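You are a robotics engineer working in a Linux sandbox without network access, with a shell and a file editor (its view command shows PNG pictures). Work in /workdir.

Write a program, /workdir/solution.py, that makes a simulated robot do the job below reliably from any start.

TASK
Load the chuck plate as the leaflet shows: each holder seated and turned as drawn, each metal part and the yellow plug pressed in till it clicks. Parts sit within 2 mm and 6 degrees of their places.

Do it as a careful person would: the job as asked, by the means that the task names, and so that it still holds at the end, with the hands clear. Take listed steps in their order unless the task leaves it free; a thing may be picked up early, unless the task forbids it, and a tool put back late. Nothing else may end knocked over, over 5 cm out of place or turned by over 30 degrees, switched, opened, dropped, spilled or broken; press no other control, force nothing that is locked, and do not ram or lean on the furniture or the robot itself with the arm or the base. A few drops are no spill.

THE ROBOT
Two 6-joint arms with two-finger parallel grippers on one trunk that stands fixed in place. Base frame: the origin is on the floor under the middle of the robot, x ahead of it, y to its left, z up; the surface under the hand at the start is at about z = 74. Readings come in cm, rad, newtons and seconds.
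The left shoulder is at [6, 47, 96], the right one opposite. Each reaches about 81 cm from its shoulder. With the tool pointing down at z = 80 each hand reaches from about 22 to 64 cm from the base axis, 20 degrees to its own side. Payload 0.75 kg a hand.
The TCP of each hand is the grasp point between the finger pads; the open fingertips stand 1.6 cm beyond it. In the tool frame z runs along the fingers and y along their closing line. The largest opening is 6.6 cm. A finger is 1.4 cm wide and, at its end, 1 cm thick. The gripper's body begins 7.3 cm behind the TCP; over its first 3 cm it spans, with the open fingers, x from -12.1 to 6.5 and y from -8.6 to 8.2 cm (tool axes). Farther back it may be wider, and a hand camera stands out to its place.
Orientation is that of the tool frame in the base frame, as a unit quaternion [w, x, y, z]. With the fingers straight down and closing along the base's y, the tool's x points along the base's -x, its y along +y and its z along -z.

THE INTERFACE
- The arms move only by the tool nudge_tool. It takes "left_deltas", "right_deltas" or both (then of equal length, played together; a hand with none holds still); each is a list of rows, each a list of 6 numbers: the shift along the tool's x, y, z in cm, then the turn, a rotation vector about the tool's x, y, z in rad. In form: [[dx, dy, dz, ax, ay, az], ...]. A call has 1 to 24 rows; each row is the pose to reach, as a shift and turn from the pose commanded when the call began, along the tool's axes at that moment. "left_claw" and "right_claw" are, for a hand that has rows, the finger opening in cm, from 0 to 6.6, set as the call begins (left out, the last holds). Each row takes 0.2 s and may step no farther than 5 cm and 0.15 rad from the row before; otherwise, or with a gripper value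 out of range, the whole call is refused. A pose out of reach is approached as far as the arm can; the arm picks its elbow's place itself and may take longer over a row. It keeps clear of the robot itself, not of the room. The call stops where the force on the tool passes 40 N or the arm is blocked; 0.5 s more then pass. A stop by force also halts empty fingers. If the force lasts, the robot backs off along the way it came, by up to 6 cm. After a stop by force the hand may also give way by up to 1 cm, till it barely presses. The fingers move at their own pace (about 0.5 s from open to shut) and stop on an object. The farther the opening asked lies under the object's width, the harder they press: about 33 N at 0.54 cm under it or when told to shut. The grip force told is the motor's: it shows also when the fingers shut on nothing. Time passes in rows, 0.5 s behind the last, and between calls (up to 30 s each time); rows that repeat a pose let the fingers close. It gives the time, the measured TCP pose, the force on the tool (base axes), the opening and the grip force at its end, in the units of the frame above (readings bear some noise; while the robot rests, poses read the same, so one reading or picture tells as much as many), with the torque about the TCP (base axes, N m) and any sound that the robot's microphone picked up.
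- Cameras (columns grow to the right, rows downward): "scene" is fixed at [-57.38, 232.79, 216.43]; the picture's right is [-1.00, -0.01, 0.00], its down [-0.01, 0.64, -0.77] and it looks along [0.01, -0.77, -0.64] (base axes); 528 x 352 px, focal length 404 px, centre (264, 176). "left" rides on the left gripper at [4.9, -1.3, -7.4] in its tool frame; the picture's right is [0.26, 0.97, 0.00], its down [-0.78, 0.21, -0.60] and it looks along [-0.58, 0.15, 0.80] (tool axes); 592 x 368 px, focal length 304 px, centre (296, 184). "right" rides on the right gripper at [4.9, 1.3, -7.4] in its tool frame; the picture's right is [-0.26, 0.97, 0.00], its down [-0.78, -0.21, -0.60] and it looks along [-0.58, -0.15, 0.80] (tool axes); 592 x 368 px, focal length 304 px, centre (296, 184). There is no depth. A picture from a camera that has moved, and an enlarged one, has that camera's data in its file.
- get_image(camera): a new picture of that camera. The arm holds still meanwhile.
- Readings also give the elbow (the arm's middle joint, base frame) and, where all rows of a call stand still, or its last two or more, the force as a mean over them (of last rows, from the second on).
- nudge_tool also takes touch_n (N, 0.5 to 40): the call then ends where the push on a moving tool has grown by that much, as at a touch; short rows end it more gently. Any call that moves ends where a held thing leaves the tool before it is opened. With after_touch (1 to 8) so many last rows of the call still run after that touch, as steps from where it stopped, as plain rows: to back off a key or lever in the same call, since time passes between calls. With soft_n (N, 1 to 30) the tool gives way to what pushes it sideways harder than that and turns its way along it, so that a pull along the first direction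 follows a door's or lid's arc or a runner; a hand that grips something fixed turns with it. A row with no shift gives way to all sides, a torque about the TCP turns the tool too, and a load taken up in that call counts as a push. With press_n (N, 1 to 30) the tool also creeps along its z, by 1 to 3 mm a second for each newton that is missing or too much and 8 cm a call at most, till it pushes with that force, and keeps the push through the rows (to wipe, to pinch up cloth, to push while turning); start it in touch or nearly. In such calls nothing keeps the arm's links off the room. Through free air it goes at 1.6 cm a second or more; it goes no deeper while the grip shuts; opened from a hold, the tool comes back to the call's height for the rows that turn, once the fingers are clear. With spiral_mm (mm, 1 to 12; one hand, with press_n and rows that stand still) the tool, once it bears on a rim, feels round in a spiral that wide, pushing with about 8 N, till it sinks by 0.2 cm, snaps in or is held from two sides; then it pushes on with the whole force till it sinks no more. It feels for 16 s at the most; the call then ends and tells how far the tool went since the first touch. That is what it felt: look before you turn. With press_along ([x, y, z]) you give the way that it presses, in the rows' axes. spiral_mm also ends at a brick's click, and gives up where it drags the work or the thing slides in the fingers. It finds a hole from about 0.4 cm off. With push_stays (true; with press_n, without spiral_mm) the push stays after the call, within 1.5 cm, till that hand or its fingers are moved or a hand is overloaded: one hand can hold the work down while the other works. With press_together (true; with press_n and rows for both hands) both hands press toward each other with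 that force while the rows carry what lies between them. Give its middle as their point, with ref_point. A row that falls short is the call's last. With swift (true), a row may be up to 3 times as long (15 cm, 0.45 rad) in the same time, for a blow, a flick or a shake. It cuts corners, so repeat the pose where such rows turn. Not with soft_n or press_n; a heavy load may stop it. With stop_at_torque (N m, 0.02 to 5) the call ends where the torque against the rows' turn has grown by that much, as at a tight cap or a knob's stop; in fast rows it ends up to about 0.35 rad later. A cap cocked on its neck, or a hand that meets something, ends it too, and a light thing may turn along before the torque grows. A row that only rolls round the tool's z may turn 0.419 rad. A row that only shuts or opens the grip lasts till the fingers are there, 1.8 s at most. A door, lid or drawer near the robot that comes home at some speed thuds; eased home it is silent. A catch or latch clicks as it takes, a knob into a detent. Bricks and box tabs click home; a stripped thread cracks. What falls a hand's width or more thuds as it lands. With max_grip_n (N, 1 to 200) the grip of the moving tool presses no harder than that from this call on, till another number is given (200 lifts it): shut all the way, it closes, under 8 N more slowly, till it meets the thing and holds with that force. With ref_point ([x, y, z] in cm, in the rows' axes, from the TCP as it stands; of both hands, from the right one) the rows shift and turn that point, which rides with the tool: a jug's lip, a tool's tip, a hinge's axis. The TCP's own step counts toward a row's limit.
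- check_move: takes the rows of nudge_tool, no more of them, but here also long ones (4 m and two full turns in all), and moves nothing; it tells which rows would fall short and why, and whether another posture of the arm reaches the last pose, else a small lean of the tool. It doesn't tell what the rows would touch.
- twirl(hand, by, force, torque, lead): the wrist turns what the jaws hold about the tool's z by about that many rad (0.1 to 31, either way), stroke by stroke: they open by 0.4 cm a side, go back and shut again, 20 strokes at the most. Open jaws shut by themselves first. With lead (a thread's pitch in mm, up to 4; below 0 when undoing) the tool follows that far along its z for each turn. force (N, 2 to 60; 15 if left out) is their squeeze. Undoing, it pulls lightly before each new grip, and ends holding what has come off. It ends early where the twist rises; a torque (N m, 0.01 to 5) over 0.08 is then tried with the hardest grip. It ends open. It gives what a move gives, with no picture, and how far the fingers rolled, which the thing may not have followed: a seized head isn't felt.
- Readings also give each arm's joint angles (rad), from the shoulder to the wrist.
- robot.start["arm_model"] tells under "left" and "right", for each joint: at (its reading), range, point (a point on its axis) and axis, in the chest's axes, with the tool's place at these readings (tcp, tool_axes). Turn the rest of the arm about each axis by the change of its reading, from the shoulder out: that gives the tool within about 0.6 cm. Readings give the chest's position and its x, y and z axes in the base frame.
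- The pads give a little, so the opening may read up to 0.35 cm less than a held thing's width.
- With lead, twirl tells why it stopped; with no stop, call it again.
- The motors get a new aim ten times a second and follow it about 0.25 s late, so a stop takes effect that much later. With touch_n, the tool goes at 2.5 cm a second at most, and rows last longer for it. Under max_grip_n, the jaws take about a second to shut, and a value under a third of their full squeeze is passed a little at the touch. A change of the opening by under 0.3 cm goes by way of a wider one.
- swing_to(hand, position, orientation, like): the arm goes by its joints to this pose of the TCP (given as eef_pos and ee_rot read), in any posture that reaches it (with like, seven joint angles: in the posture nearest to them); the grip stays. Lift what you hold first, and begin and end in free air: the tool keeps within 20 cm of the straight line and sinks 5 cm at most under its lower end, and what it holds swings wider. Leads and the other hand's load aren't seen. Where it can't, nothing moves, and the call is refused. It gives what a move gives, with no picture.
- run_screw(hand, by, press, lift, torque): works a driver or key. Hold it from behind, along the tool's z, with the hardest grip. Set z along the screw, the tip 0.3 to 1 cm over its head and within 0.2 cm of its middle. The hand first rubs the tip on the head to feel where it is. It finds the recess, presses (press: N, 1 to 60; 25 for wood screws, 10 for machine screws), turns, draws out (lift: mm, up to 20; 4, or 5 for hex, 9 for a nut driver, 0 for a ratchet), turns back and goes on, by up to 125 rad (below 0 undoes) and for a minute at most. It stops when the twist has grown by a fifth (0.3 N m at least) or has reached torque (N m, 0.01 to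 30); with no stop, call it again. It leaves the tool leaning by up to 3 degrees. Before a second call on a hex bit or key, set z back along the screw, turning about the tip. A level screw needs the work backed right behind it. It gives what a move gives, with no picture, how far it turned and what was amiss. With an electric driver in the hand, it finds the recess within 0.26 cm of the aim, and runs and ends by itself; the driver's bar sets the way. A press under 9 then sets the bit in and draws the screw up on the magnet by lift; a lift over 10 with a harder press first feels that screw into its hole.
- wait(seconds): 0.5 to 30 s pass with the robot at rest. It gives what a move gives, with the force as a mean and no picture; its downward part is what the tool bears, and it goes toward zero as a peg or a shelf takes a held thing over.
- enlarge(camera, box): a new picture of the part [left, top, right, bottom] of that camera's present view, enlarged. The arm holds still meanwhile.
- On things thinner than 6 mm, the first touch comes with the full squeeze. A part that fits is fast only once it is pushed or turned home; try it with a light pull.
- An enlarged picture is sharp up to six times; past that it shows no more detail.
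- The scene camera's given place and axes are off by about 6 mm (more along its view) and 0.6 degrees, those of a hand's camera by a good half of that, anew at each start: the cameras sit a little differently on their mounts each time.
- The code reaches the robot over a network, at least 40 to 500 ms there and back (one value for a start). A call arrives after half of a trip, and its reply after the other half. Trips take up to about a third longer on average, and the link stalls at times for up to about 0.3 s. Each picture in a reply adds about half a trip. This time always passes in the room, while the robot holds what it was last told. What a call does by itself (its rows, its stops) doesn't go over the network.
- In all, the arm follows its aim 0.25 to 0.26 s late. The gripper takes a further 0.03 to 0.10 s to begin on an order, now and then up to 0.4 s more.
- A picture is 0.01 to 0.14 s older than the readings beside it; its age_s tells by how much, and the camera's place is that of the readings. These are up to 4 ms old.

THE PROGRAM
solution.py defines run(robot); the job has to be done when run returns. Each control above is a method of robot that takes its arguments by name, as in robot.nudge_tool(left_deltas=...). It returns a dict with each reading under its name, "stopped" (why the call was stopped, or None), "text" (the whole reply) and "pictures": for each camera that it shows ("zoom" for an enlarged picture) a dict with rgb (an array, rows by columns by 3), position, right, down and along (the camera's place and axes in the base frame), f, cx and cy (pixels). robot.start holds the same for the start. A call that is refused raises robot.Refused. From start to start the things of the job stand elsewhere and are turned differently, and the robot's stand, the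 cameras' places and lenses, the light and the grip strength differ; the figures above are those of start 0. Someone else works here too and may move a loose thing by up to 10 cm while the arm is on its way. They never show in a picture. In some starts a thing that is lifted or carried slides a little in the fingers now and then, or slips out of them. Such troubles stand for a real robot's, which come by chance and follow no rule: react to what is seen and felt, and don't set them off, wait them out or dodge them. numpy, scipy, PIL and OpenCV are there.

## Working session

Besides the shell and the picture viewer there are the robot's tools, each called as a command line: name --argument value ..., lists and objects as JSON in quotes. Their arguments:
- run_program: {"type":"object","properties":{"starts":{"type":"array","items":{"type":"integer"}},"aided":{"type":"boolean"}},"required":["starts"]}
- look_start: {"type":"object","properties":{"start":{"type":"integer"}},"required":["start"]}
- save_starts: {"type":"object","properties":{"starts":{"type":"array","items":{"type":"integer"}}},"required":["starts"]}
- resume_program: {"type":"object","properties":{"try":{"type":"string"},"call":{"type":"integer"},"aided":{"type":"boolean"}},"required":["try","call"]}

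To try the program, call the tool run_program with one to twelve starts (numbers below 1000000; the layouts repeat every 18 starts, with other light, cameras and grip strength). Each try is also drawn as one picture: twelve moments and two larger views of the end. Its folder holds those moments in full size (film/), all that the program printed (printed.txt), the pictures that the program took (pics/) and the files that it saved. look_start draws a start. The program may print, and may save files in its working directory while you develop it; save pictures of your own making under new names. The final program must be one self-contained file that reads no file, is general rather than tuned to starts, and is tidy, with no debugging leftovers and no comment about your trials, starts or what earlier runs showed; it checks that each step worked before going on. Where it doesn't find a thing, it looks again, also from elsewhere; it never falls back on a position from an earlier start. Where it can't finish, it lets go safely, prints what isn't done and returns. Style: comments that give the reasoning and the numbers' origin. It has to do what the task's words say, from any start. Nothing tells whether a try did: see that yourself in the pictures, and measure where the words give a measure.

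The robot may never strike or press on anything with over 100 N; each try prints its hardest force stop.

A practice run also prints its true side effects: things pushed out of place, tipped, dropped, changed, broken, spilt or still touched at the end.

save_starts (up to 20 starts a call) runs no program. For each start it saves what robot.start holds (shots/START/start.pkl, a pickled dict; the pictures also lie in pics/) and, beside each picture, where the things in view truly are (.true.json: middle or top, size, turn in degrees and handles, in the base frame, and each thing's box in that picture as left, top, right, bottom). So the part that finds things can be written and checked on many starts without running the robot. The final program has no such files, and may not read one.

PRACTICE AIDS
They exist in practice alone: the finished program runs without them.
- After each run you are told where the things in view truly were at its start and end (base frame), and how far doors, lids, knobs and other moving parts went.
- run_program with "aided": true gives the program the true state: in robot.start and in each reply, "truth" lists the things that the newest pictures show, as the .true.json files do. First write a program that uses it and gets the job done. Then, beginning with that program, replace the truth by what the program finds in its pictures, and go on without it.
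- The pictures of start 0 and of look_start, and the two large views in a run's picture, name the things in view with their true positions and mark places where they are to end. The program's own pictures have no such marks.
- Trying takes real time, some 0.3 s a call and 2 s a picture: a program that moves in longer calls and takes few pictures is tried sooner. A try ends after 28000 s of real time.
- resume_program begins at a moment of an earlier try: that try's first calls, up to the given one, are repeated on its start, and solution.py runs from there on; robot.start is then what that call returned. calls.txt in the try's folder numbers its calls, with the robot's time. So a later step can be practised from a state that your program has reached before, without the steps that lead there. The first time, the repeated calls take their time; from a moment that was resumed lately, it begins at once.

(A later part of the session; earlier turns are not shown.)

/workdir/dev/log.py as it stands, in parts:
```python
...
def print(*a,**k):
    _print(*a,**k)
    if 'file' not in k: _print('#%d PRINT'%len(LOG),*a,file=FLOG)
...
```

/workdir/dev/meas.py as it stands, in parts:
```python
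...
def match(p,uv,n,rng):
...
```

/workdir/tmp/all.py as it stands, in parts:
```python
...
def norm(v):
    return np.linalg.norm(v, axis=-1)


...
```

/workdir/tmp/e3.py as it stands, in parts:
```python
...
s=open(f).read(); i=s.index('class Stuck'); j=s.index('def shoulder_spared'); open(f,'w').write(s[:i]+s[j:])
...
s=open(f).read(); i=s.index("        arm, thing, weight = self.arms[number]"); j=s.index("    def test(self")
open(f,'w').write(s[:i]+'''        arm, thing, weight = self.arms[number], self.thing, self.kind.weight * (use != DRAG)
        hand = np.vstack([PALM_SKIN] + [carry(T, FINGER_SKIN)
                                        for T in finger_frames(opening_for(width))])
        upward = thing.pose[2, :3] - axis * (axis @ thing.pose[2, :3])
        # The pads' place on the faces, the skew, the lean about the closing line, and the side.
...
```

```bash
cd /workdir && cat src/b_shapes.py
```

```text
# ----------------------------------------------------------------------------------------------
# Shapes.  The kit's sizes were measured in enlarged pictures, with the plate (37 x 11.6 cm) as
# the scale.  Where the things stand is found anew in every run.
# ----------------------------------------------------------------------------------------------

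def box(x, y, z):
    """Corners of a box.  Each side is a pair (from, to), or a half width."""
    return grid(*[(-side, side) if np.isscalar(side) else side for side in (x, y, z)])


def ring(radius, z, count=24):
    angle = np.arange(count) * 2 * np.pi / count
    return np.c_[radius * np.cos(angle), radius * np.sin(angle), np.full(count, float(z))]


def octagon(x, y, cut, heights):
    """Corners of an upright block with half widths x and y whose corners are cut off."""
    return np.vstack([box(x, y - cut, heights), box(x - cut, y, heights)])


def half_turned(points):
    return [points, points * [-1, -1, 1]]


def quarter_turned(points):
    return [points @ about(EZ, k * np.pi / 2) for k in range(4)]


def creases(corners):
    """The edges of a convex solid: their ends, and the normals of the faces that meet there."""
    hull = ConvexHull(corners)
    for k, neighbours in enumerate(hull.neighbors):
        for m in neighbours[neighbours > k]:
            one, other = hull.equations[[k, m], :3]
            if one @ other < 0.9999:
                yield *corners[np.intersect1d(hull.simplices[k], hull.simplices[m])], one, other


def skin(corner_sets, spacing):
    """Points on convex solids, for tests of clearance: their corners, and so many more that no
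    spot of their faces is farther than `spacing` from one.
    """
    spots = []
    for corners in corner_sets:
        for triangle in corners[ConvexHull(corners).simplices]:
            n = int(norm(triangle - np.roll(triangle, 1, 0)).max() / spacing * 2) + 1
            shares = [(i, j, n - i - j) for i in range(n + 1) for j in range(n + 1 - i)]
            spots.append(np.array(shares) @ triangle / n)
    spots, points = np.vstack(spots), [*np.unique(np.vstack(corner_sets), axis=0)]
    away = cdist(spots, points).min(1)
    while away.max() > spacing:
        points.append(spots[away.argmax()])
        away = np.minimum(away, norm(spots - points[-1]))
    return np.array(points)


def inside(columns, low, high):
    """The numbers of the points that lie in a box.  For speed, the points come as columns."""
    some = np.nonzero((columns[2] > float(low[2])) & (columns[2] < float(high[2])))[0]
    for k in (0, 1):
        values = columns[k, some]
        some = some[(values > float(low[k])) & (values < float(high[k]))]
    return some


class Solids:
    """Convex solids, each held as the planes that bound it."""

    def __init__(self, corner_sets):
        self.corners = [np.asarray(c, float) for c in corner_sets]
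        self.planes = [np.unique(ConvexHull(c).equations.round(5), axis=0).astype(np.float32)
                       for c in self.corners]
        self.low = np.array([c.min(0) for c in self.corners])
        self.high = np.array([c.max(0) for c in self.corners])
        self.bounds = box(*zip(self.low.min(0), self.high.max(0)))

    def entry(self, eye, points, swell=-0.03):
        """At what share of the way from the eye to each point a solid is met; 1 if none is.

        The solids are shrunk a little unless told otherwise, so that none hides its own edges.
        """
        rays = (points - eye).astype(np.float32)
        middles, radii = (self.low + self.high) / 2 - eye, norm(self.high - self.low) / 2 + swell
        near = (middles ** 2).sum(1) - np.maximum(unit(rays) @ middles.T, 0) ** 2 < radii ** 2
        share = np.ones(len(points), np.float32)
        for k in np.nonzero(near.any(0))[0]:
            some, planes = np.nonzero(near[:, k])[0], self.planes[k]
            slope = planes[:, :3] @ rays[some].T + 1e-9
            cut = (swell - planes[:, :3] @ eye - planes[:, 3])[:, None] / slope
            enter = np.where(slope < 0, cut, 0).max(0, initial=0)
            leave = np.where(slope > 0, cut, 1).min(0, initial=1)
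            share[some] = np.minimum(share[some], np.where(enter < leave, enter, 1))
        return share

    def gaps(self, columns, within):
        """Each point's distance from the solids (a lower bound; below 0 inside), up to `within`."""
        gaps = np.full(columns.shape[1], within, np.float32)
        for planes, low, high in zip(self.planes, self.low, self.high):
            some = inside(columns, low - within, high + within)
            heights = planes[:, :3] @ columns[:, some] + planes[:, 3:]
            gaps[some] = np.minimum(gaps[some], heights.max(0))
        return gaps


class Shape:
    """The edges that a thing shows in a picture, and the solids that hide what lies behind it.

    Each edge point keeps its direction and the normals of the two faces that meet there.  An
    edge between two facets of a round body shows only as the body's outline.
    """

    def __init__(self, spacing):
        self.spacing = spacing
        self.rows, self.pieces, self.sketches = [], [], {}

    def edge(self, a, b, one, other, piece=-1):
        length = norm(b - a)
        count = max(1, round(min(length / self.spacing, 12 + length / 0.8)))
        for share in (np.arange(count) + 0.5) / count:
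            self.rows.append(np.r_[a + share * (b - a), (b - a) / length, one, other,
                                   length / count, piece])

    def mark(self, loop, normal):
        """An outline drawn on a face, such as a screw's head or the rim of a hole."""
        for a, b in zip(loop, np.roll(loop, 1, axis=0)):
            self.edge(a, b, normal, normal)

    def disc(self, middle, normal, radius, count):
        across = unit(np.cross(normal, [0.3, 0.5, 0.7]))
        axes = np.c_[across, np.cross(normal, across), normal]
        # The polygon's sides are sampled in their middles, which are to lie on the circle.
        self.mark(ring(radius / np.cos(np.pi / count), 0, count) @ axes.T + middle, normal)

    def solid(self, corners):
        for a, b, one, other in creases(corners):
            self.edge(a, b, one, other, len(self.pieces))
        self.pieces.append(corners)

    def lathe(self, *profile):
        """A convex round piece about the z axis, from pairs of radius and height."""
        self.solid(np.vstack([ring(radius, z) for radius, z in profile]))

    def finish(self):
        self.solids, rows = Solids(self.pieces), np.array(self.rows)
        for k, planes in enumerate(self.solids.planes):
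            # No edge shows inside another piece, nor where two pieces join in one flat face.
            heights = rows[:, :3] @ planes[:, :3].T + planes[:, 3]
            flush = np.maximum(rows[:, 6:9] @ planes[:, :3].T, rows[:, 9:12] @ planes[:, :3].T)
            seam = ((heights > -0.01) & (flush > 0.999)).any(1) & (heights.max(1) < 0.01)
            rows = rows[~(seam | (heights.max(1) < -0.01)) | np.isin(rows[:, 13], (k, -1))]
        self.points, self.tangents, self.one, self.other = np.split(rows[:, :12], 4, axis=1)
        self.lengths = rows[:, 12]
        self.outline_only = ((self.one * self.other).sum(1) > 0.9) & (rows[:, 13] >= 0)
        self.corners = np.vstack(self.pieces)[ConvexHull(np.vstack(self.pieces)).vertices]
        return self

    def showing(self, eye):
        """The numbers of the edge points that the thing itself does not hide from the eye."""
        rays = eye - self.points
        one, other = (rays * self.one).sum(1) > 0, (rays * self.other).sum(1) > 0
        some = np.nonzero(np.where(self.outline_only, one != other, one | other))[0]
        return some[self.solids.entry(eye, self.points[some]) >= 1]

    def sketch(self, eyes, count):
        """For each eye, a count of evenly spread edge points that show, and the length each
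        stands for.  Searches ask often, so they are kept, in steps of about ten degrees.
        """
        keys = [(count, *way) for way in np.round(unit(eyes) * 6).tolist()]
        for key in set(keys) - self.sketches.keys():
            way = unit(np.array(key[1:]) + 0.01)
            some = self.showing(way * norm(eyes[0]))
            lengths = np.cumsum(self.lengths[some] * norm(np.cross(self.tangents[some], way)))
            picked = np.searchsorted(lengths, (np.arange(count) + 0.5) / count * lengths[-1])
            self.sketches[key] = some[picked], lengths[-1] / count
        return map(np.array, zip(*map(self.sketches.get, keys)))


# All poses are kept in the board's frame: its origin lies on the board under the plate's middle,
# x points away from the orange strip, y from chuck 4 to chuck 1, and z up.
BOARD_X, BOARD_Y, TABLE_Z = (-8.7, 21.3), (-32.0, 28.0), -1.0
CHUCKS = {number: np.array([0.8, 22.5 - 9.0 * number, 5.2]) for number in (1, 2, 3, 4)}
RACK_HOLES = [np.array([15.8, y, 4.8]) for y in (4.5, 13.5, 22.5)]
STAND_HOLE = np.array([0.3, -27.0, 2.2])
BORES = np.array([*CHUCKS.values(), *RACK_HOLES, STAND_HOLE])


def board_shape():
    """Rounded edges are drawn along the middle of the rounding, up to 0.5 mm inside the faces."""
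    shape = Shape(0.35)
    shape.solid(box(BOARD_X, BOARD_Y, (TABLE_Z, 0)))
    shape.solid(octagon(5.78, 18.48, 0.55, (0, 1.56)))                          # plate
    shape.mark(box((-5.42, -3.21), 17.5, (1.6, 1.6))[[0, 2, 6, 4]], EZ)         # orange strip
    prism = np.vstack([box((1.87, 2.79), 0.244, (0, 0.28)), box((1.87, 2.79), 0.1, (0, 0.556))])
    for top in CHUCKS.values():
        shape.solid(octagon(3.47, 3.47, 0.46, (-3.64, -0.01)) + top)
        shape.disc(top, EZ, 1.09, 20)
        shape.disc(top - 0.02 * EZ, EZ, 0.99, 20)
        for corners, screw in zip(quarter_turned(prism), quarter_turned(np.array([2.9, 1.35, 0]))):
            shape.solid(corners + top)
            shape.disc(screw + top, EZ, 0.23, 8)
    shape.solid(box((12.83, 18.77), (0.53, 26.47), (0, 4.75)))                  # rack
    shape.solid(box((-2.17, 2.77), (-29.47, -24.53), (0, 2.15)))                # the plug's stand
    for hole in RACK_HOLES + [STAND_HOLE]:
        shape.disc(hole - 0.04 * EZ, EZ, 1.05, 16)
    return shape.finish()


def leaflet_shape():
    """An A3 board that leans back; the origin lies under the middle of its lower edge."""
    shape = Shape(1.0)
    shape.solid(np.vstack([box((0, 0.4), 21, (0, 0)), box((13.4, 13.8), 21, (26.5, 26.5))]))
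    return shape.finish()


# The loose things have their origin in the middle of their outer box and z up as they are fitted.
# Their x is the way across the holder's slot, y the way along it.

def holder_shape():
    shape = Shape(0.22)
    shape.solid(box(2.48, 2.48, (0.12, 2.6)))
    for jaw, cheek in zip(half_turned(box((1.33, 2.48), 2.48, (2.6, 4.98))),
                          half_turned(box(2.0, (2.48, 2.8), (1.24, 3.76)))):
        shape.solid(jaw)
        shape.solid(cheek)
    for side in (-1, 1):
        shape.edge(*box((2.48 * side,) * 2, 2.48, (2.6, 2.6))[[0, 2]], side * EX, side * EX)
        for other in (-1, 1):
            for radius in (0.375, 0.19):                                        # brass rings
                shape.disc(np.array([2.53 * side, 1.3 * other, 3.95]), side * EX, radius, 10)
            shape.disc(np.array([1.2 * other, 2.83 * side, 1.93]), side * EY, 0.28, 8)
    for feet in (box((1.72, 2.48), (1.72, 2.48), (-0.56, 0.12)),
                 box((1.86, 2.48), (0.31, 0.95), (-0.42, 0.12)),
                 box((1.86, 2.48), (-0.95, -0.31), (-0.42, 0.12))):
        for foot in quarter_turned(feet):
            shape.solid(foot)
    shape.lathe((0.79, 0.12), (0.79, -1.86))                                    # spigot
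    shape.lathe((0.51, -1.86), (0.51, -2.65))
    shape.lathe((0.85, -2.65), (0.85, -3.2), (0.41, -4.08))
    shape.lathe((0.41, -4.08), (0.6, -4.65), (0.46, -5.0))
    return shape.finish()


PART_X, PART_Y = 1.275, 2.45                # half sizes, the same for all three parts
SLIT_PITCH = 0.885                          # of the rows of slits in the block's upper half


def slit_block_shape():
    shape = Shape(0.22)
    shape.solid(box(PART_X, PART_Y, 5.1))
    return shape.finish()


def comb_shape():
    shape = Shape(0.22)
    shape.solid(box(PART_X, PART_Y, (-3.3, 1.3)))
    for y in np.linspace(-1, 1, 4) * (PART_Y - 0.35):
        shape.solid(box(PART_X, (y - 0.35, y + 0.35), (1.3, 3.3)))
    return shape.finish()


def punch_shape():
    shape = Shape(0.22)
    shape.solid(box(PART_X, PART_Y, (-3.8, 0.98)))
    shape.solid(box(PART_X, 0.8, (0.98, 1.85)))
    shape.solid(np.vstack([box(PART_X, 0.8, (1.85, 1.85)), box(PART_X, 1.6, (3.8, 3.8))]))
    return shape.finish()


def plug_shape():
    shape = Shape(0.22)
    shape.lathe((1.11, 0), (1.11, 1.9), (1.01, 2.0))
    shape.lathe((1.51, -0.32), (1.51, 0))
    shape.lathe((0.89, -2.0), (0.89, -0.32))
    return shape.finish()


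def yellow(colour):
    red, green, blue = colour
    return 0.95 * green < red < 1.6 * green and blue < 0.68 * green


def grey(colour):
    return np.ptp(colour) < 10 + 0.3 * max(colour)


def black(colour):
    return grey(colour) and max(colour) < 70


PAD = 0.9                   # the middle of the finger pads lies this far beyond the TCP
RIM = 0.6                   # and keeps this far from the edges of what it grips


def faces(axis, width, *spans):
    """A pair of opposite faces, and the box in which the middle between the pads may lie."""
    corners = box(*spans)
    return axis, width, corners.min(0), corners.max(0)


def part_faces(low, high):
    spans = PART_X - RIM, PART_Y - RIM, (low + RIM, high - RIM)
    return [faces(EX, 2 * PART_X, 0, *spans[1:]), faces(EY, 2 * PART_Y, spans[0], 0, spans[2])]


class Kind:
    """A kind of loose thing, and the regular grasps on it: poses of the tool in the thing's frame.

    The pads meet on the thing's axis at `height`: near the centre of its mass, yet so high that
    the fingertips stay clear of whatever it is fitted into.  They close across the upright ones of
    its `faces`, and the fingers may lean about their closing line.  The weight, in N, is what the
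    arm's sag under the thing amounts to.
    """

    def __init__(self, name, count, shape, coloured, weight, centre, height, faces):
        self.name, self.count, self.shape, self.coloured = name, count, shape, coloured
        self.weight, self.centre, self.faces = weight, centre * EZ, faces
        self.skin, self.foot = skin(shape.pieces, 0.8), -shape.corners[:, 2].min()
        sides = [(np.arctan2(axis[1], axis[0]) + half * np.pi, width)
                 for axis, width, low, high in faces for half in (0.5, 1.5)
                 if axis[2] == 0 and low[2] <= height <= high[2]]
        (spins, widths), leans = np.transpose(sides), np.arange(-160, 161, 10) * DEG
        axes = about(EZ, spins)[:, None] @ about(EY, np.pi + leans)
        self.grasps = drawn_back(pose(height * EZ, axes.reshape(-1, 3, 3)), PAD)
        self.widths = np.repeat(widths, len(leans))


HOLDER = Kind('holder', 3, holder_shape(), grey, 3.3, 2.0, 2.2, [
    faces(EX, 4.96, 0, 1.8, (0.7, 4.3)), faces(EY, 5.6, 1.4, 0, (1.8, 3.2)),
    *[faces(EZ, 5.45, (x, x), 2.0, (2.25, 2.25)) for x in (-1.95, 1.95)],       # jaw and feet
    *[faces(axis, 1.58, 0, 0, (-2.9, -1.2)) for axis in ring(1, 0, 8)[:4]]])    # spigot
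SLIT_BLOCK = Kind('slit block', 1, slit_block_shape(), grey, 3.4, 0, 0.8, part_faces(-5.1, 5.1))
COMB = Kind('brass comb', 1, comb_shape(), yellow, 6.1, -0.35, 0.6, part_faces(-3.3, 2.6))
PUNCH = Kind('dovetail punch', 1, punch_shape(), black, 5.8, -0.4, 0.1, part_faces(-3.8, 0.98))
PLUG = Kind('plug', 1, plug_shape(), yellow, 0.2, 0, 1.5, [
    faces(axis, 2.22, 0, 0, (1.0, 1.6)) for axis in ring(1, 0, 12)[:6]])
KINDS = PLUG, COMB, PUNCH, HOLDER, SLIT_BLOCK       # those easiest to tell come first
SEATS = {HOLDER: 0.6, PLUG: 0.32}                   # their origins' heights over a bore's rim
SLOT_FLOOR, SLOT_RIM = 2.6, 4.98                    # in a holder's frame


def in_holder(kind, holder_pose):
    return holder_pose @ pose((SLOT_FLOOR + kind.foot) * EZ)


class Body:
    """A shape at a pose."""

    def __init__(self, shape, at, kind=None):
        self.shape, self.pose, self.kind = shape, at, kind
```

```bash
cd /workdir && cat src/e_search.py; cat dev/prod.py; ls runs | tail -40; ls shots | tr '\n' ' '
```

```text
# ----------------------------------------------------------------------------------------------
# Searching for things in shots whose cameras are tied to the board.
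# ----------------------------------------------------------------------------------------------

TABLE = Solids([box(200, 200, (TABLE_Z - 30, TABLE_Z))])
HALF_TURN = pose(axes=about(EZ, np.pi))     # every loose thing looks and fits the same after this

# The ways to rest on a flat face: upright, upside down, and on either side.
RESTING = np.vstack([yaws(180), yaws(180) @ about(EX, np.pi),
                     yaws() @ about(EY, np.pi / 2), yaws() @ about(EX, np.pi / 2)])
# All other ways, as when a thing leans on another.
LEANING = np.vstack([yaws(360, 20) @ about(EY, tilt * DEG) @ spin for tilt in (20, 40, 60, 80, 105)
                     for spin in yaws(180, 22.5)])


def difference(A, B):
    """The distance and the angle between two poses of a loose thing."""
    steps = step_between(A, np.array([B, B @ HALF_TURN]))
    return norm(steps[0, :3]), norm(steps[:, 3:]).min()


def gaps(points, obstacles, within=3.0):
    """The least distance of each set of points from the obstacles, which are solids with poses."""
    columns = np.ascontiguousarray(points.reshape(-1, 3).T, np.float32)
    least = np.full(columns.shape[1], within, np.float32)
    for solids, T in obstacles:
        bounds, back = carry(T, solids.bounds), inverse(T).astype(np.float32)
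        some = inside(columns, bounds.min(0) - within, bounds.max(0) + within)
        if len(some):
            local = back[:3, :3] @ columns[:, some] + back[:3, 3:]
            least[some] = np.minimum(least[some], solids.gaps(local, within))
    return least.reshape(points.shape[:-1]).min(-1)


class Search:
    """Looks among those edges in the shots that the known bodies do not account for."""

    def __init__(self, shots, known):
        self.shots, self.known, self.screens, self.maps = shots, known, screens_of(known), {}

    def know(self, body):
        self.known = self.known + [body]
        self.screens = screens_of(self.known)
        for key in self.maps:
            self.erase([body], *key)

    def edge_map(self, shot, tolerance):
        if (shot, tolerance) not in self.maps:
            self.maps[shot, tolerance] = shot.edge_map(tolerance)
            self.erase(self.known, shot, tolerance)
        return self.maps[shot, tolerance]

    def erase(self, bodies, shot, tolerance):
        """Makes the bodies' own edges count for nothing in one of the maps."""
        whole, layers = shot.pictures[0], self.maps[shot, tolerance]
        taken = np.zeros(layers.shape, np.uint8)
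        for body in bodies:
            T, some = inverse(shot.pose) @ body.pose, shot.edges(body, self.screens)
            seen = carry(T, body.shape.points[some])
            tangents = body.shape.tangents[some] @ T[:3, :3].T
            layer = direction_of(across_edges(seen, tangents))
            for share, beside in itertools.product((-1 / 3, 0, 1 / 3), (-1, 0, 1)):
                pixels = whole.project(seen + share * body.shape.lengths[some, None] * tangents)
                column, row = np.clip(pixels.round().astype(int), 0, whole.size - 1).T
                taken[(layer + beside) % DIRECTIONS, row, column] = 1
        reach = cv2.getStructuringElement(cv2.MORPH_ELLIPSE, (2 * tolerance + 3,) * 2)
        taken = np.array([cv2.dilate(layer, reach) for layer in taken], bool)
        layers[taken] = np.minimum(layers[taken], 0)

    def ground(self, places):
        """The points on the table, or on what is known to stand on it, below the places."""
        places = places * [1, 1, 0] + TABLE_Z * EZ
        above = places.mean(0) + 2000 * EZ
        return places + np.outer(1 - first_met(above, places, self.screens, 0), 2000 * EZ)

    def sweep(self, shape, turns, places, count, tile=8.0):
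        """Tries the shape in each turn on each place; yields the best poses, spot by spot."""
        rises = -(shape.corners @ turns[:, 2].T).min(0)
        merits = np.zeros((len(turns), len(places)), np.float32)
        tiles = np.floor(places[:, :2] / tile) @ [1000, 1]
        for shot in self.shots:
            covered = (shot.covers(places + 2 * EZ, self.screens)
                       | shot.covers(places + 8 * EZ, self.screens, -20))
            for number in np.unique(tiles[covered]):
                some = covered & (tiles == number)
                middle = places[some].mean(0)
                eyes = (shot.pose[:3, 3] - middle - 3 * EZ) @ turns
                picked, lengths = shape.sketch(eyes, 40)
                points = carry(pose(middle + np.outer(rises, EZ), turns), shape.points[picked])
                merits[:, some] += lengths[:, None] * shot.evidence(
                    self.edge_map(shot, 5), points, shape.tangents[picked] @ turns.swapaxes(1, 2),
                    places[some] - middle).sum(1)
        for _ in range(count):
            near = np.nonzero(norm((places - places[merits.max(0).argmax()])[:, :2]) < 2.5)[0]
            rivals = []
            for k in np.argsort(-merits[:, near].max(1))[:40]:
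                guess = pose(places[near[merits[k, near].argmax()]] + rises[k] * EZ, turns[k])
                if len(rivals) < 4 and all(difference(guess, T)[1] > 35 * DEG for T in rivals):
                    rivals.append(guess)
            merits[:, near] = -np.inf
            yield rivals

    def merit(self, shape, near):
        """A function that rates poses close to `near`."""
        views = []
        for shot in self.shots:
            [some], [length] = shape.sketch(carry(inverse(near), shot.pose[None, :3, 3]), 60)
            some = some[shot.covers(carry(near, shape.points[some]), self.screens)]
            if len(some) > 6:
                views.append((shot, shape.points[some], shape.tangents[some], length))
        # The mean over all edges in sight, but a few cm of them cannot make it high.
        total = 20 + sum(length * len(points) for _, points, _, length in views)
        return lambda poses, tolerance: sum((length / total * shot.evidence(
            self.edge_map(shot, tolerance), carry(poses, points),
            tangents @ poses[:, :3, :3].swapaxes(1, 2), np.zeros((1, 3))).sum((1, 2))
            for shot, points, tangents, length in views), np.zeros(len(poses)))

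    def refine(self, shape, guess, spread):
        """A body at the best pose near the guess, with its merit."""
        body = Body(shape, home_in(self.merit(shape, guess), guess, spread, 360))
        fit(self.shots, [body], {body: spread / 3}, self.screens, (3, 2, 2, 1.5))
        body.merit = self.merit(shape, body.pose)(body.pose[None], 2)[0]
        return body

    def colour(self, shape, at):
        """The median colour of a shape's faces over all shots."""
        colours, inner = [np.zeros((1, 3))], carry(at, 0.75 * shape.points[::4])
        for shot in self.shots:
            whole, seen = shot.pictures[0], inner[shot.covers(inner, self.screens)]
            column, row = whole.project(carry(inverse(shot.pose), seen)).round().astype(int).T
            colours.append(whole.rgb[row, column])
        return np.median(np.vstack(colours), axis=0)

    def gap(self, kind, at):
        """How far a thing floats over its footing.  The board's solids lack their bores."""
        points = carry(at, kind.skin)
        points = points[norm((points[:, None] - BORES)[..., :2]).min(1) > 1.2]
        return gaps(points, self.screens + [(TABLE, pose())])

    def best_of(self, kind, guesses):
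        """The thing that the guesses lead to, if its edges, colour and footing all agree."""
        shape, flat, loose = kind.shape, doubt([0.5, 0.5, 0.1], [1, 1, 8]), doubt(0.4, 7)
        bodies = [self.refine(shape, guess, flat if np.abs(guess[2, :3]).max() > 0.999 else loose)
                  for guess in guesses
                  if self.gap(kind, guess) > -2 and kind.coloured(self.colour(shape, guess))]
        if not bodies or max(body.merit for body in bodies) < 0.12:
            return None
        # A holder looks much the same a quarter turn on, and a part upside down.
        twin = about(EZ, np.pi / 2) if kind is HOLDER else about(EX, np.pi)
        for axes, spread in ((np.eye(3), loose), (twin, loose / 9), (np.eye(3), loose)):
            best = max(bodies, key=lambda body: body.merit)
            bodies.append(self.refine(shape, best.pose @ pose(axes=axes), spread))
        best = max(bodies, key=lambda body: body.merit)
        best.kind = kind
        # True matches have a merit of 0.24 or more and about 0.75 of their edges found.
        if (best.merit > 0.2 and best.found > max(0.62 * best.seen, 30)
                and abs(self.gap(kind, best.pose)) < 0.6
                and kind.coloured(self.colour(shape, best.pose))):
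            return best

    def busy_spots(self, places, count):
        """The places above which most edges are left unexplained."""
        points, total, views = places + 4 * EZ, 0, 1
        for shot in self.shots:
            whole = shot.pictures[0]
            busy = cv2.blur((self.edge_map(shot, 2) > 0.35 * MAP_UNIT).mean(0), (25, 25)).clip(0)
            pixels = whole.project(carry(inverse(shot.pose), points)).round().astype(int)
            column, row = np.clip(pixels, 0, whole.size - 1).T
            covered = shot.covers(points, self.screens)
            total, views = total + covered * np.sqrt(busy[row, column]), views + covered
        merits = total / views * (gaps(points[:, None], self.screens) > 2)
        for _ in range(count):
            spot = places[merits.argmax()]
            merits[norm((places - spot)[:, :2]) < 5] = -1
            yield spot

    def sockets(self, kind):
        """Yields the likeliest pose in a bore or a holder, where a sweep would pass it over."""
        if kind in SEATS:
            groups = [pose(bore + SEATS[kind] * EZ, yaws(180)) for bore in BORES]
        else:
            groups = [in_holder(kind, body.pose[None])
                      for body in self.known if body.kind is HOLDER]
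        rated = [(merit, T) for poses in groups
                 for merit, T in zip(self.merit(kind.shape, poses[0])(poses, 3), poses)]
        yield [T for merit, T in sorted(rated, key=lambda pair: -pair[0])[:1] if merit > 0.15]

    def things(self, wanted, places):
        """Finds what it can of the wanted things, a list of kinds: at rest, then leaning."""
        wanted, found = list(wanted), []

        def gather(guess):
            for kind in sorted(set(wanted), key=KINDS.index):
                for guesses in guess(kind):
                    body = self.best_of(kind, guesses)
                    if body:
                        self.know(body)
                        found.append(body)
                        wanted.remove(kind)
                    if kind not in wanted:
                        break

        gather(lambda kind: self.sweep(kind.shape, RESTING, self.ground(places), 10))
        for _ in range(len(wanted)):
            gather(self.sockets)
        steps, turns = np.arange(-3, 3.1), np.vstack([RESTING, LEANING])
        for x, y, _ in self.busy_spots(places, 6) if wanted else ():
            near = grid(x + steps, y + steps, [TABLE_Z, 0, 1.5, 3, 4.9])
            gather(lambda kind: self.sweep(kind.shape, turns, near, 1))
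        return found

    def leaflet(self, shape):
        """The leaflet's stand behind the board, or None."""
        places = grid(np.arange(22, 50.0), np.arange(-30, 31.0), [TABLE_Z])
        guesses = self.sweep(shape, about(EZ, np.arange(-40, 41, 2) * DEG), places, 3)
        best = max((self.refine(shape, rivals[0], doubt([0.7, 0.7, 0.05], [0.3, 0.3, 1.5]))
                    for rivals in guesses), key=lambda body: body.merit)
        return best if best.found > max(0.5 * best.seen, 50) else None


def slit_faces(at):
    """Points on the slit block's two broad faces: (face, half, across, along)."""
    points = grid([1, -1], [1, -1], np.arange(-1.8, 1.9, 0.12), np.arange(0.3, 4.8, 0.1))
    points = np.c_[points[:, 0] * (PART_X + 0.05), points[:, 2], points[:, 1] * points[:, 3]]
    return carry(at, points).reshape(2, 2, 31, -1, 3)


def slit_marks(shot, at, screens):
    """How strongly the upper and the lower half of the block show stripes at the slits' pitch."""
    face = slit_faces(at)[int(carry(inverse(at), shot.pose[:3, 3])[0] < 0)]
    if not shot.covers(face.reshape(-1, 3), screens).all():
        return np.zeros(2)
    seen = carry(inverse(shot.pose), face.reshape(62, -1, 3))
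    largest = [each for each in shot.pictures if each.holds(each.project(seen)).all()][-1]
    pixels = largest.project(seen).astype(np.float32)
    values = cv2.remap(largest.tone(), pixels, None, cv2.INTER_LINEAR)
    # Differences along the block take out its shading, and the window its ends.
    slopes = np.diff(values.reshape(2, 31, -1, 3).mean((1, 3)))
    wave = np.exp(2j * np.pi * 0.1 / SLIT_PITCH * np.arange(slopes.shape[1]))
    return np.abs(slopes @ (wave * np.hanning(len(wave)))) ** 2


import glob,os,sys,pickle,time
os.environ.setdefault('OMP_NUM_THREADS','1')
sys.path.insert(0,'/workdir')
exec(compile(''.join(open(f).read() for f in sorted(glob.glob('/workdir/src/*.py'))),'/workdir/tmp/all.py','exec'))
open('/workdir/tmp/all.py','w').write(''.join(open(f).read() for f in sorted(glob.glob('/workdir/src/*.py'))))
from tools import sheet,loadpics
np.set_printoptions(precision=3,suppress=True,linewidth=200)
034_start68
034_start69
034_start71
035_start72
035_start76
035_start77
035_start79
035_start82
035_start86
036_start73
036_start74
036_start78
036_start80
036_start81
036_start83
036_start85
037_start100
037_start102
037_start106
037_start94
037_start96
037_start98
037_start99
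038_start101
038_start103
038_start104
038_start107
038_start90
038_start95
038_start97
039_start108
039_start109
039_start110
039_start111
039_start112
039_start113
039_start114
040_start109
040_start111
042_start109
0 1 10 11 111 12 13 14 15 16 17 2 3 4 5 6 7 8 9 
```

```bash
cd /workdir && cat src/g_plan.py | sed -n 1,305p
```

```text
# ----------------------------------------------------------------------------------------------
# Planning.  One grasp has to suit both the place where a thing is taken and that where it is put.
# If none does, because the thing lies on its side or on the other arm's half of the table, it is
# set down on the way and gripped anew.  What lies too far off for a sound grasp is first dragged
# nearer, or else moved a short way with a makeshift one.
# ----------------------------------------------------------------------------------------------

BACK_OFF, LIFT = 6.0, 6.0   # the open hand comes and goes along its fingers, a load straight up
LEG = 4.0                   # the cost of one leg; a lean of 40 degrees costs 1
BARRED = 12.0               # the cost of a grasp that has no room at all
REGULAR, MAKESHIFT, DRAG, HELD = range(4)           # a grasp's uses; HELD is that of a load in hand
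LOOSE_SOLIDS = [kind.shape.solids for kind in KINDS]

Leg = collections.namedtuple('Leg', 'arm grasp width use site last')


def opening_for(width):
    return np.minimum(OPEN, width + 2.2)


def within(points, x, y):
    """Whether each set of points lies wholly between the limits."""
    return ((points[..., :2] > [x[0], y[0]]) & (points[..., :2] < [x[1], y[1]])).all((-1, -2))


def unlikeness(A, B, radius):
    """How far poses are apart, with a turn counted by its arc at the radius."""
    return norm(step_between(A, B) * np.repeat([1, radius], 3))


def clear_of_board(points):
    """The points raised to the plate's top, so that the board under them is no obstacle."""
    return np.maximum(points, [-np.inf, -np.inf, 1.55])


def drag_sites(thing, standing):
    """Poses to which a thing can be dragged in a straight line, if it rests on a flat face."""
    floor = carry(thing.pose, thing.shape.corners)[:, 2].min()
    on_board = floor > TABLE_Z / 2
    on_spigot = thing.kind is HOLDER and thing.pose[2, 2] > 0.5
    if floor > 0.5 or np.abs(thing.pose[2, :3]).max() < 0.99 or on_spigot:
        return np.zeros((0, 4, 4))
    steps = grid(np.arange(-12, 7, 1.5), np.arange(-24, 25, 3), [0],
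                 [0], [0], np.arange(-90, 91, 15) * DEG)
    limits = (BOARD_X, BOARD_Y) if on_board else (SAFE_X, SAFE_Y)
    steps = steps[within(carry(stepped(thing.pose, steps), thing.shape.corners), *limits)]
    for share in np.linspace(0, 1, 13):
        points = carry(stepped(thing.pose, share * steps), thing.kind.skin)
        room = gaps(clear_of_board(points) if on_board else points, screens_of(standing), 1.0)
        # It may touch something at first, but then has to draw away from it.
        first = room.min(initial=1) if share == 0 else first
        steps = steps[room > min(first - 0.2 + 1.5 * share, 0.7)]
    return stepped(thing.pose, steps)


def stopovers(thing, standing):
    """Poses on the board in which a thing could be set down, and what speaks against each."""
    kind, obstacles = thing.kind, screens_of(standing)
    spots = grid(*(np.arange(low + 3, high - 2, 3) for low, high in (BOARD_X, BOARD_Y)), [0])
    spots = spots[gaps(spots[:, None] + np.outer([3.1, 4.5, 7], EZ), obstacles) > 2.9]
    spins = yaws(360, 30 if kind is PLUG else 20)
    # The plug would roll, and a holder topple off its spigot; that lies down, or goes into the
    # rack or a chuck.  Of two like sides, the one that is now higher stays up.
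    lying = [spins @ about(EX, np.copysign(np.pi / 2, thing.pose[2, 1])),
             spins @ about(EY, np.copysign(np.pi / 2, -thing.pose[2, 0]))]
    turns = np.vstack(lying * (kind is not PLUG) + [spins] * (kind is not HOLDER))
    rises = -(kind.shape.corners @ turns[:, 2].T).min(0)
    sites = pose(spots[:, None] + np.outer(rises, EZ), turns).reshape(-1, 4, 4)
    points = carry(sites, kind.skin[::3])
    sites = sites[within(points, BOARD_X, BOARD_Y)
                  & (gaps(clear_of_board(points), obstacles, 1.5) >= 1.5)]
    if kind is not HOLDER:
        return sites, np.full(len(sites), 0.5)
    holes = np.vstack([pose(hole + 0.56 * EZ, spins) for hole in RACK_HOLES]
                      + [pose(top + SEATS[HOLDER] * EZ, yaws(360, 90)) for top in CHUCKS.values()])
    holes = holes[gaps(carry(holes, kind.skin), obstacles[1:]) > 1.0]
    return np.vstack([sites, holes]), np.r_[np.full(len(sites), 0.5), np.zeros(len(holes))]


def stations(tools, whence=None):
    """Poses that the hand passes on its way to and from each of the tool's poses: empty along its
    fingers, and with its load from above, or dragging it from `whence`.
    """
    empty = drawn_back(tools[:, None], BACK_OFF * np.array([0, 0.5, 0.25, 1]))
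    if whence is None:
        return np.hstack([empty, raised(tools[:, None], LIFT * np.array([0.5, 1]))])
    steps = np.arange(1, 6)[:, None] / 6 * step_between(tools, whence)[:, None]
    return np.hstack([empty, stepped(tools[:, None], steps)])


def strain(arm, tools, weights, lifting=True):
    """The cost of a tool's poses for their lean, and for the arm's limits of reach and strength."""
    postures = arm.posture_for(tools)
    spare, costs = arm.leeway(postures), np.full(len(tools), np.inf)
    some = spare > 0
    postures, lean = postures[some], np.arccos(np.clip(-tools[some, 2, 2], -1, 1))
    weights, lifting = (np.broadcast_to(each, len(tools))[some] for each in (weights, lifting))
    burdens = burden(postures, weights)
    heavy = np.clip(1 + (burdens - arm.strength) / 0.04, 0, 1)
    # What is too heavy for the shoulder has to be raised by the elbow, which needs bend to
    # spare, and be folded in by the wrist, which has to relieve the shoulder enough.
    folded = postures * [1, 1, 1, 0, 0, 1] + [0, 0, -0.15, 0.8, JOINTS_HIGH[4], 0]
    # A lift of 6 cm takes 0.2 rad of bend, so from 0.8 rad it ends at the least bend allowed.
    lift = (0.5 * heavy + 5 * heavy ** 3 * np.exp((0.8 - postures[:, 2]) / 0.08)
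            + 60 * (burden(folded, weights) - arm.strength + 0.01).clip(0))
    # The more burden and the straighter the elbow, the more force the joints' friction feigns.
    # The robot begins to stop for it where this ratio is about 1.1.
    feigned = np.exp((burdens / np.sqrt(postures[:, 2]) - 1.08) / 0.08)
    costs[some] = ((lean / (40 * DEG)) ** 2 + 2 * np.exp(-spare[some] / 0.12) + feigned
                   + 0.5 * heavy + 10 * (burdens - arm.strength).clip(0) + lifting * lift)
    return costs


class Plan:
    """The cheapest way to bring a thing to one of the goals: its `cost`, and its `legs`.

    A table holds the cost of each grasp of each arm at each site: the start, the goals, the
    stopovers.  It begins with reach and lean alone; the slow test for clearance is added to the
    most promising entries until the best way passes through none but tested ones.
    """

    def __init__(self, cell, thing, goals, banned=(), direct=False):
        self.arms, self.thing, self.kind = cell.arms, thing, thing.kind
        self.goals, self.banned = goals, banned
        self.obstacles = [cell.obstacles(arm, [thing], with_other_arm=False) for arm in cell.arms]
        self.sites, self.ends, self.drags = np.array([thing.pose, *goals]), 1 + len(goals), 0
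        self.risks, self.known = np.zeros(self.ends), {}
        others = cell.standing([thing, cell.board])
        self.corners = np.vstack([carry(body.pose, body.shape.corners)
                                  for body in others or [cell.board]])
        for height in (0, 3, 6):            # a goal is barred while another thing is in or over it
            points = carry(raised(goals, height), self.kind.skin)
            self.risks[1:][gaps(points, screens_of(others)) < -0.25] = np.inf
        self.grasps, self.widths = self.kind.grasps, self.kind.widths
        self.uses = np.full(len(self.grasps), REGULAR)
        self.drawbacks = 0.3 * (self.widths > 5.5)              # the open hand is barely wider
        self.carrier = cell.carrier(thing)
        if self.carrier:
            self.add_grasps(HELD, self.carrier.gripped, inverse(self.carrier.in_hand)[None], [0])
        self.solve()
        if self.cost > 2.5 * LEG and not direct:                # a way of two legs may be cheaper
            if not self.carrier and self.easiest_start() > 0.75 * LEG:
                sites = drag_sites(thing, cell.standing([thing]))
                self.add_sites(sites, np.full(len(sites), 0.5))
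                self.drags, uses = len(sites), [MAKESHIFT] + [DRAG] * (len(sites) > 0)
                for use, number, face in itertools.product(uses, (0, 1), self.kind.faces):
                    self.add_grasps(use, face[1], *self.makeshifts(use, number, *face))
            self.add_sites(*stopovers(thing, cell.standing([thing])))
            self.solve()

    def add_sites(self, sites, risks):
        self.sites, self.risks = np.vstack([self.sites, sites]), np.r_[self.risks, risks]

    def add_grasps(self, use, width, grasps, drawbacks):
        self.grasps = np.vstack([self.grasps, grasps])
        self.drawbacks = np.r_[self.drawbacks, drawbacks]
        self.uses = np.r_[self.uses, [use] * len(grasps)]
        self.widths = np.r_[self.widths, [width] * len(grasps)]

    def crowding(self, number, tools, widths, at_goal=False):
        """The cost of an arm's grasps for what is near the hand; `tools` lists their stations."""
        arm, obstacles = self.arms[number], self.obstacles[number]
        postures = arm.posture_for(tools)
        usable = (arm.leeway(postures).min(1) > -0.05) & (np.ptp(postures, axis=1).max(1) < 0.9)
        for other, T in self.banned:
            if other is arm:
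                usable &= unlikeness(tools[:, 0], T, 3) > 1.5
        costs = np.full(len(tools), np.inf)
        loose = [obstacle for obstacle in obstacles if obstacle[0] in LOOSE_SOLIDS]
        for width in np.unique(widths[usable]):
            some = usable & (widths == width)
            fingers, rest = arm.skin(postures[some], opening_for(width))
            # A corner may reach in between the points of the palm's skin.
            pokes = gaps(carry(inverse(tools[some]), self.corners), [(PALM_SOLIDS, pose())])
            # The fingers may come within millimetres of what is fixed, or what they fit a part to.
            costs[some] = BARRED * (np.exp(-np.minimum(gaps(rest, obstacles), pokes).min(1) / 0.55)
                                    + np.exp(-gaps(fingers, [] if at_goal else loose).min(1) / 0.28)
                                    + np.exp(-gaps(fingers, obstacles).min(1) / 0.11))
        return costs

    def easiest_start(self):
        columns = np.argsort(self.costs[0])[:40]
        self.test(0 * columns, columns)
        return self.costs[0, columns].min()

    def makeshifts(self, use, number, axis, width, low, high):
        """Grasps for a thing that is hard to get at: anywhere on a pair of faces, and up to 28
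        degrees askew.  They are sampled ever more narrowly round the best samples so far.
        """
        arm, thing, weight = self.arms[number], self.thing, self.kind.weight * (use != DRAG)
        hand = np.vstack([PALM_SKIN] + [carry(T, FINGER_SKIN)
                                        for T in finger_frames(opening_for(width))])
        upward = thing.pose[2, :3] - axis * (axis @ thing.pose[2, :3])
        # The pads' place on the faces, the skew, the lean about the closing line, and the side.
        samples, tried = RANDOM.uniform(-1, 1, (6000, 7)), []
        for spread in np.outer([0.12, 0.08, 0.04, 0.02, 0], [3, 3, 3, 3, 3, 1, 0]):
            places = low + (high - low) * (samples[:, :3] + 1) / 2
            skews = 28 * DEG * samples[:, 3:5] / norm(samples[:, 3:5]).clip(1)[:, None]
            axes = (turn(np.cross(EY, axis) * np.pi / 2) @ about(EZ, np.pi * (samples[:, 6] > 0))
                    @ about(EY, 1.1 * np.pi * samples[:, 5]) @ turn(skews @ [EX, EZ]))
            grasps = drawn_back(pose(places, axes), PAD)
            # A load swivels if its weight hangs beside the pads' line, as it does at 15 N cm.  And
            # it may slide down by half a cm, which pads near its upper edge cannot afford.
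            twists = weight * norm(np.cross(places - thing.kind.centre, axis))
            depths = np.min((np.abs(np.where(upward > 0, high, low) - places) + RIM)
                            / (np.abs(upward) + 1e-4), 1)
            drawbacks = (1 + (norm(skews) / (15 * DEG)) ** 2 + (twists / 5) ** 2
                         + (use != DRAG) * (0.5 + 4 * np.exp((RIM - depths) / 0.5)))
            tools = thing.pose @ grasps
            costs = strain(arm, tools, weight) + drawbacks + 1000 * (tools[:, 2, 2] > 0)
            some = np.argsort(costs)[:min(250, (costs < 1000).sum())]
            # Askew, the open hand may graze the thing itself.
            room = gaps(carry(grasps[some], hand), [(thing.shape.solids, pose())])
            grazing = BARRED * np.exp(-room / 0.12)
            costs = costs[some] + grazing + self.crowding(
                number, stations(tools[some])[:, :2], np.full(len(some), width))
            tried.append((costs, grasps[some], drawbacks[some] + grazing))
            if not len(some):
                break
            best = samples[some[np.argsort(costs)[:20]]]
            samples = np.clip(RANDOM.choice(best, 300) + RANDOM.normal(0, spread, (300, 7)), -1, 1)
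        # Which one suits the other end of a leg is not known yet, so unlike ones are picked.
        (costs, grasps, drawbacks), picked = map(np.concatenate, zip(*tried)), []
        while len(picked) < 8 and costs.min(initial=np.inf) < 3 * BARRED:
            picked.append(costs.argmin())
            costs[unlikeness(grasps, grasps[picked[-1]], 5) < 1] = np.inf
        return grasps[picked], drawbacks[picked]

    def test(self, sites, columns):
        """Adds their crowding to entries of the table.  Like poses of the tool are tested once."""
        fresh = ~self.tested[sites, columns] & np.isfinite(self.costs[sites, columns])
        self.tested[sites, columns] = True
        numbers, grasps = np.divmod(columns, len(self.grasps))
        cases = np.c_[numbers, (sites > 0) & (sites < self.ends), self.uses[grasps] == DRAG]
        for number, at_goal, dragging in np.unique(cases[fresh], axis=0):
            some = fresh & (cases == (number, at_goal, dragging)).all(1)
            chosen, widths = self.grasps[grasps[some]], self.widths[grasps[some]]
            whence = self.sites[0] @ chosen if dragging else None
            tools = stations(self.sites[sites[some]] @ chosen, whence)
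            keys = [(number, dragging, width, *T.round(2).flat)
                    for T, width in zip(tools[:, 0], widths)]
            new = list({key: k for k, key in enumerate(keys) if key not in self.known}.values())
            if new:
                costs = self.crowding(number, tools[new], widths[new], at_goal)
                costs[costs >= BARRED] = np.inf
                self.known.update(zip([keys[k] for k in new], costs))
            self.costs[sites[some], columns[some]] += [self.known[key] for key in keys]

    def tabulate(self):
        """A row for each site; the columns are the grasps of one arm, then those of the other."""
        tools, count = self.sites[:, None] @ self.grasps, len(self.grasps)
        # Ruling out at once what would put the palm through the table saves most of the work.
        floor = (self.kind.shape.corners @ self.sites[:, 2, :3].T).min(0) + self.sites[:, 2, 3]
        lowest = (tools[..., 2, :] @ np.c_[np.vstack(PALM), np.ones(8 * len(PALM))].T).min(-1)
        usable = (tools[..., 2, 2] < 0) & (lowest > np.minimum(floor, 0)[:, None] - 0.2)
        usable[1:self.ends, np.isin(self.uses, (MAKESHIFT, DRAG))] = False
        usable[self.ends + self.drags:, self.uses == DRAG] = False
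        costs = np.full((2, *usable.shape), np.inf, np.float32)
        rows, columns = np.nonzero(usable)
        weights = self.kind.weight * (self.uses[columns] != DRAG)
        for arm, table in zip(self.arms, costs):
            table[usable] = strain(arm, tools[usable], weights, (rows == 0) | (rows >= self.ends))
        # The poorer a grasp, the less far the thing should be moved and turned with it.
        moves = (0.06 * norm((self.sites - self.sites[0])[:, :3, 3])
                 + 1 - self.sites[:, 2, :3] @ self.sites[0, 2, :3])
        costs += self.risks[:, None] + self.drawbacks + np.outer(moves, self.uses != REGULAR)
        self.costs, self.tested = np.hstack(costs), np.zeros((len(self.sites), 2 * count), bool)
        if self.carrier:
            self.costs[0], self.tested[0] = np.inf, True
            self.costs[0, (1 + self.arms.index(self.carrier)) * count - 1] = 0

    def solve(self):
        self.tabulate()
        self.cost, self.legs, rows = np.inf, [], np.arange(len(self.sites))
        for batch in range(40, 2000, 20):
            # The least costs from the start to each site and grasp, and from each to a goal.
            to_site = np.where(rows == 0, 0, np.inf).astype(np.float32)
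            from_site = np.where((rows > 0) & (rows < self.ends), 0, np.inf).astype(np.float32)
            for _ in range(4):
                to_grasp = (to_site[:, None] + self.costs).min(0) + LEG
                from_grasp = (from_site[:, None] + self.costs).min(0) + LEG
                to_site = np.minimum(to_site, (to_grasp + self.costs).min(1))
                from_site = np.minimum(from_site, (from_grasp + self.costs).min(1))
            if np.isinf(from_site[0]):
                return
            site, legs, entries = 0, [], []
            while from_site[site] > 0:
                column = (from_grasp + self.costs[site]).argmin()
                entries.append((site, column))
                site = (from_site + self.costs[:, column]).argmin()
                entries.append((site, column))
                number, k = divmod(column, len(self.grasps))
                legs.append(Leg(self.arms[number], self.grasps[k], self.widths[k], self.uses[k],
                                self.sites[site], site < self.ends))
            if all(self.tested[entry] for entry in entries):
                self.cost, self.legs = from_site[0], legs
                return
            through = self.costs + np.minimum(to_site[:, None] + from_grasp,
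                                              from_site[:, None] + to_grasp)
            through[self.tested] = np.inf
            through[:self.ends] -= LEG              # a flaw at an end rules out most ways at once
            through[tuple(zip(*entries))] -= 100
            self.test(*np.divmod(np.argsort(through, None)[:batch], through.shape[1]))
```

```bash
cd /workdir && python - <<'E'
import glob,re,numpy as np
rows=[]
for f in sorted(glob.glob('runs/03[3-9]_*/trace.txt')+glob.glob('runs/04*/trace.txt')):
    seq=[];seen=set();k=0
    for l in open(f):
        m=re.match(r'#\d+ PLAN (\w+) ',l)
        if m and (not seq or seq[-1]!=m.group(1)[0:2]): seq.append(m.group(1)[0:2])
        m=re.match(r'#(\d+) (reg|UNREG) (\w+) ([\d.]+) ([\d.]+) \[(.*)\|(.*)\]',l)
        if m:
            sh=np.linalg.norm([float(x) for x in m.group(6).split()]); an=np.linalg.norm([float(x) for x in m.group(7).split()])
            rows.append((f.split('/')[1],int(m.group(1)),m.group(2)=='reg',m.group(3) not in seen,k==0,float(m.group(4)),float(m.group(5)),sh,an))
            if m.group(2)=='reg': seen.add(m.group(3)); k+=1
    print(f.split('/')[1],''.join(s[0]+s[1]+' ' for s in seq))
ok=[r for r in rows if r[2]]
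print(len(rows),len(ok))
for name,sel in (('first',[r for r in ok if r[4]]),('second arm',[r for r in ok if r[3] and not r[4]]),('rest',[r for r in ok if not r[3]])):
    a=np.array([r[5:] for r in sel]); print(name,len(a),'share',np.percentile(a[:,0],[0,1,5,50]).round(2),'shift',np.percentile(a[:,2],[50,95,99,100]).round(2),'ang',np.percentile(a[:,3],[50,95,99,100]).round(1))
print([r for r in ok if r[3] and r[5]<0.8])
print([r for r in ok if not r[3] and (r[7]>2.0 or r[5]<0.66)][:30])
E
```

```text
033_start24 ld co lo co lo un pl 
033_start34 ld co ld co lo un pl 
033_start45 ld lo co lo un pl 
033_start48 ld co lo un pl 
034_start55 
034_start57 ld un lo co pl 
034_start58 
034_start59 
034_start61 
034_start62 
034_start64 
034_start65 
034_start67 
034_start68 
034_start69 ld lo co un pl 
034_start71 ld co lo un pl 
035_start72 ld co lo un pl 
035_start76 ld co lo un lo co pl 
035_start77 ld co lo co lo un pl 
035_start79 ld un lo co un pl 
035_start82 ld co lo un pl 
035_start86 ld co lo un pl 
036_start73 ld lo un co lo pl 
036_start74 ld co lo un pl 
036_start78 ld co lo co lo un pl 
036_start80 ld co lo un pl 
036_start81 ld lo co lo co un pl 
036_start83 ld co lo un pl 
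036_start85 ld lo un co pl 
037_start100 ld co lo un pl 
037_start102 ld co un co lo un pl 
037_start106 ld co ld co lo un pl 
037_start94 ld co lo un lo co pl 
037_start96 ld co lo co lo un pl 
037_start98 ld co lo un pl 
037_start99 ld lo co lo co un pl 
038_start101 ld co lo un pl 
038_start103 ld lo un co pl 
038_start104 ld co lo un pl 
038_start107 ld co lo un pl 
038_start90 ld co lo un pl 
038_start95 ld co lo co lo un pl 
038_start97 ld un lo co un pl 
040_start109 ld lo un co lo pl 
040_start111 ld lo un co pl 
1982 1714
first 23 share [0.84 0.84 0.84 0.92] shift [2.66 4.93 5.02 5.04] ang [3.2 6.3 7.  7.2]
second arm 23 share [0.72 0.73 0.75 0.88] shift [1.29 3.57 3.86 3.93] ang [2.9 6.2 6.9 7. ]
rest 1668 share [0.6  0.64 0.73 0.88] shift [0.08 0.39 1.06 2.61] ang [0.1 0.6 1.5 5.8]
[('036_start74', 20, True, True, False, 0.72, 391.08, np.float64(1.557562197795003), np.float64(2.9017236257093817)), ('036_start85', 20, True, True, False, 0.78, 399.31, np.float64(0.8939798655450804), np.float64(4.703190406521938)), ('037_start94', 22, True, True, False, 0.75, 695.9, np.float64(1.292865035492878), np.float64(3.0886890422961)), ('038_start95', 24, True, True, False, 0.79, 464.21, np.float64(1.2866234880492429), np.float64(2.773084924772409))]
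[('036_start74', 25, True, False, False, 0.62, 629.0, np.float64(0.2547547840571399), np.float64(0.43588989435406733)), ('036_start78', 39, True, False, False, 0.62, 692.52, np.float64(0.5162363799656122), np.float64(0.223606797749979)), ('036_start78', 402, True, False, False, 0.65, 82.06, np.float64(0.0670820393249937), np.float64(0.3464101615137755)), ('036_start80', 11, True, False, False, 0.63, 269.86, np.float64(0.21840329667841554), np.float64(0.14142135623730953)), ('036_start80', 26, True, False, False, 0.87, 455.45, np.float64(2.282936705211075), np.float64(1.3038404810405297)), ('036_start81', 23, True, False, False, 0.61, 258.83, np.float64(0.4313930922024598), np.float64(0.6403124237432849)), ('037_start100', 11, True, False, False, 0.63, 362.51, np.float64(0.3706750598570128), np.float64(0.43588989435406733)), ('037_start102', 10, True, False, False, 0.64, 328.53, np.float64(0.3449637662132068), np.float64(1.0677078252031311)), ('037_start102', 55, True, False, False, 0.65, 247.03, np.float64(0.11224972160321825), np.float64(0.14142135623730953)), ('037_start102', 273, True, False, False, 0.62, 66.91, np.float64(0.49335585534176035), np.float64(0.9110433579144299)), ('037_start106', 16, True, False, False, 0.65, 348.78, np.float64(0.41821047332652966), np.float64(0.37416573867739417)), ('037_start106', 45, True, False, False, 0.6, 260.14, np.float64(0.232163735324878), np.float64(0.9899494936611666)), ('037_start94', 70, True, False, False, 0.64, 52.28, np.float64(0.091104335791443), np.float64(0.1)), ('037_start94', 153, True, False, False, 0.65, 128.85, np.float64(0.07), np.float64(0.17320508075688776)), ('037_start98', 332, True, False, False, 0.61, 93.16, np.float64(0.32015621187164245), np.float64(0.223606797749979)), ('037_start99', 191, True, False,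 False, 0.61, 131.35, np.float64(0.11916375287812984), np.float64(0.223606797749979)), ('038_start103', 85, True, False, False, 0.61, 77.53, np.float64(0.05477225575051661), np.float64(0.1)), ('038_start103', 154, True, False, False, 0.65, 52.74, np.float64(0.03741657386773942), np.float64(0.0)), ('038_start103', 268, True, False, False, 0.64, 157.78, np.float64(0.0608276253029822), np.float64(0.2)), ('038_start107', 170, True, False, False, 0.62, 47.77, np.float64(0.22090722034374521), np.float64(0.223606797749979)), ('038_start107', 174, True, False, False, 0.63, 72.6, np.float64(0.23345235059857503), np.float64(0.5099019513592785)), ('038_start90', 6, True, False, False, 0.88, 255.52, np.float64(2.6092910914652663), np.float64(3.3481338085566414)), ('038_start90', 93, True, False, False, 0.64, 138.5, np.float64(0.20024984394500786), np.float64(0.41231056256176607)), ('038_start90', 302, True, False, False, 0.64, 50.14, np.float64(0.05), np.float64(0.1)), ('038_start95', 35, True, False, False, 0.6, 668.64, np.float64(0.3649657518178932), np.float64(0.30000000000000004)), ('038_start97', 7, True, False, False, 0.79, 313.94, np.float64(2.0149689823915407), np.float64(5.761944116355173)), ('040_start109', 78, True, False, False, 0.64, 105.25, np.float64(0.06164414002968976), np.float64(0.1))]
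```

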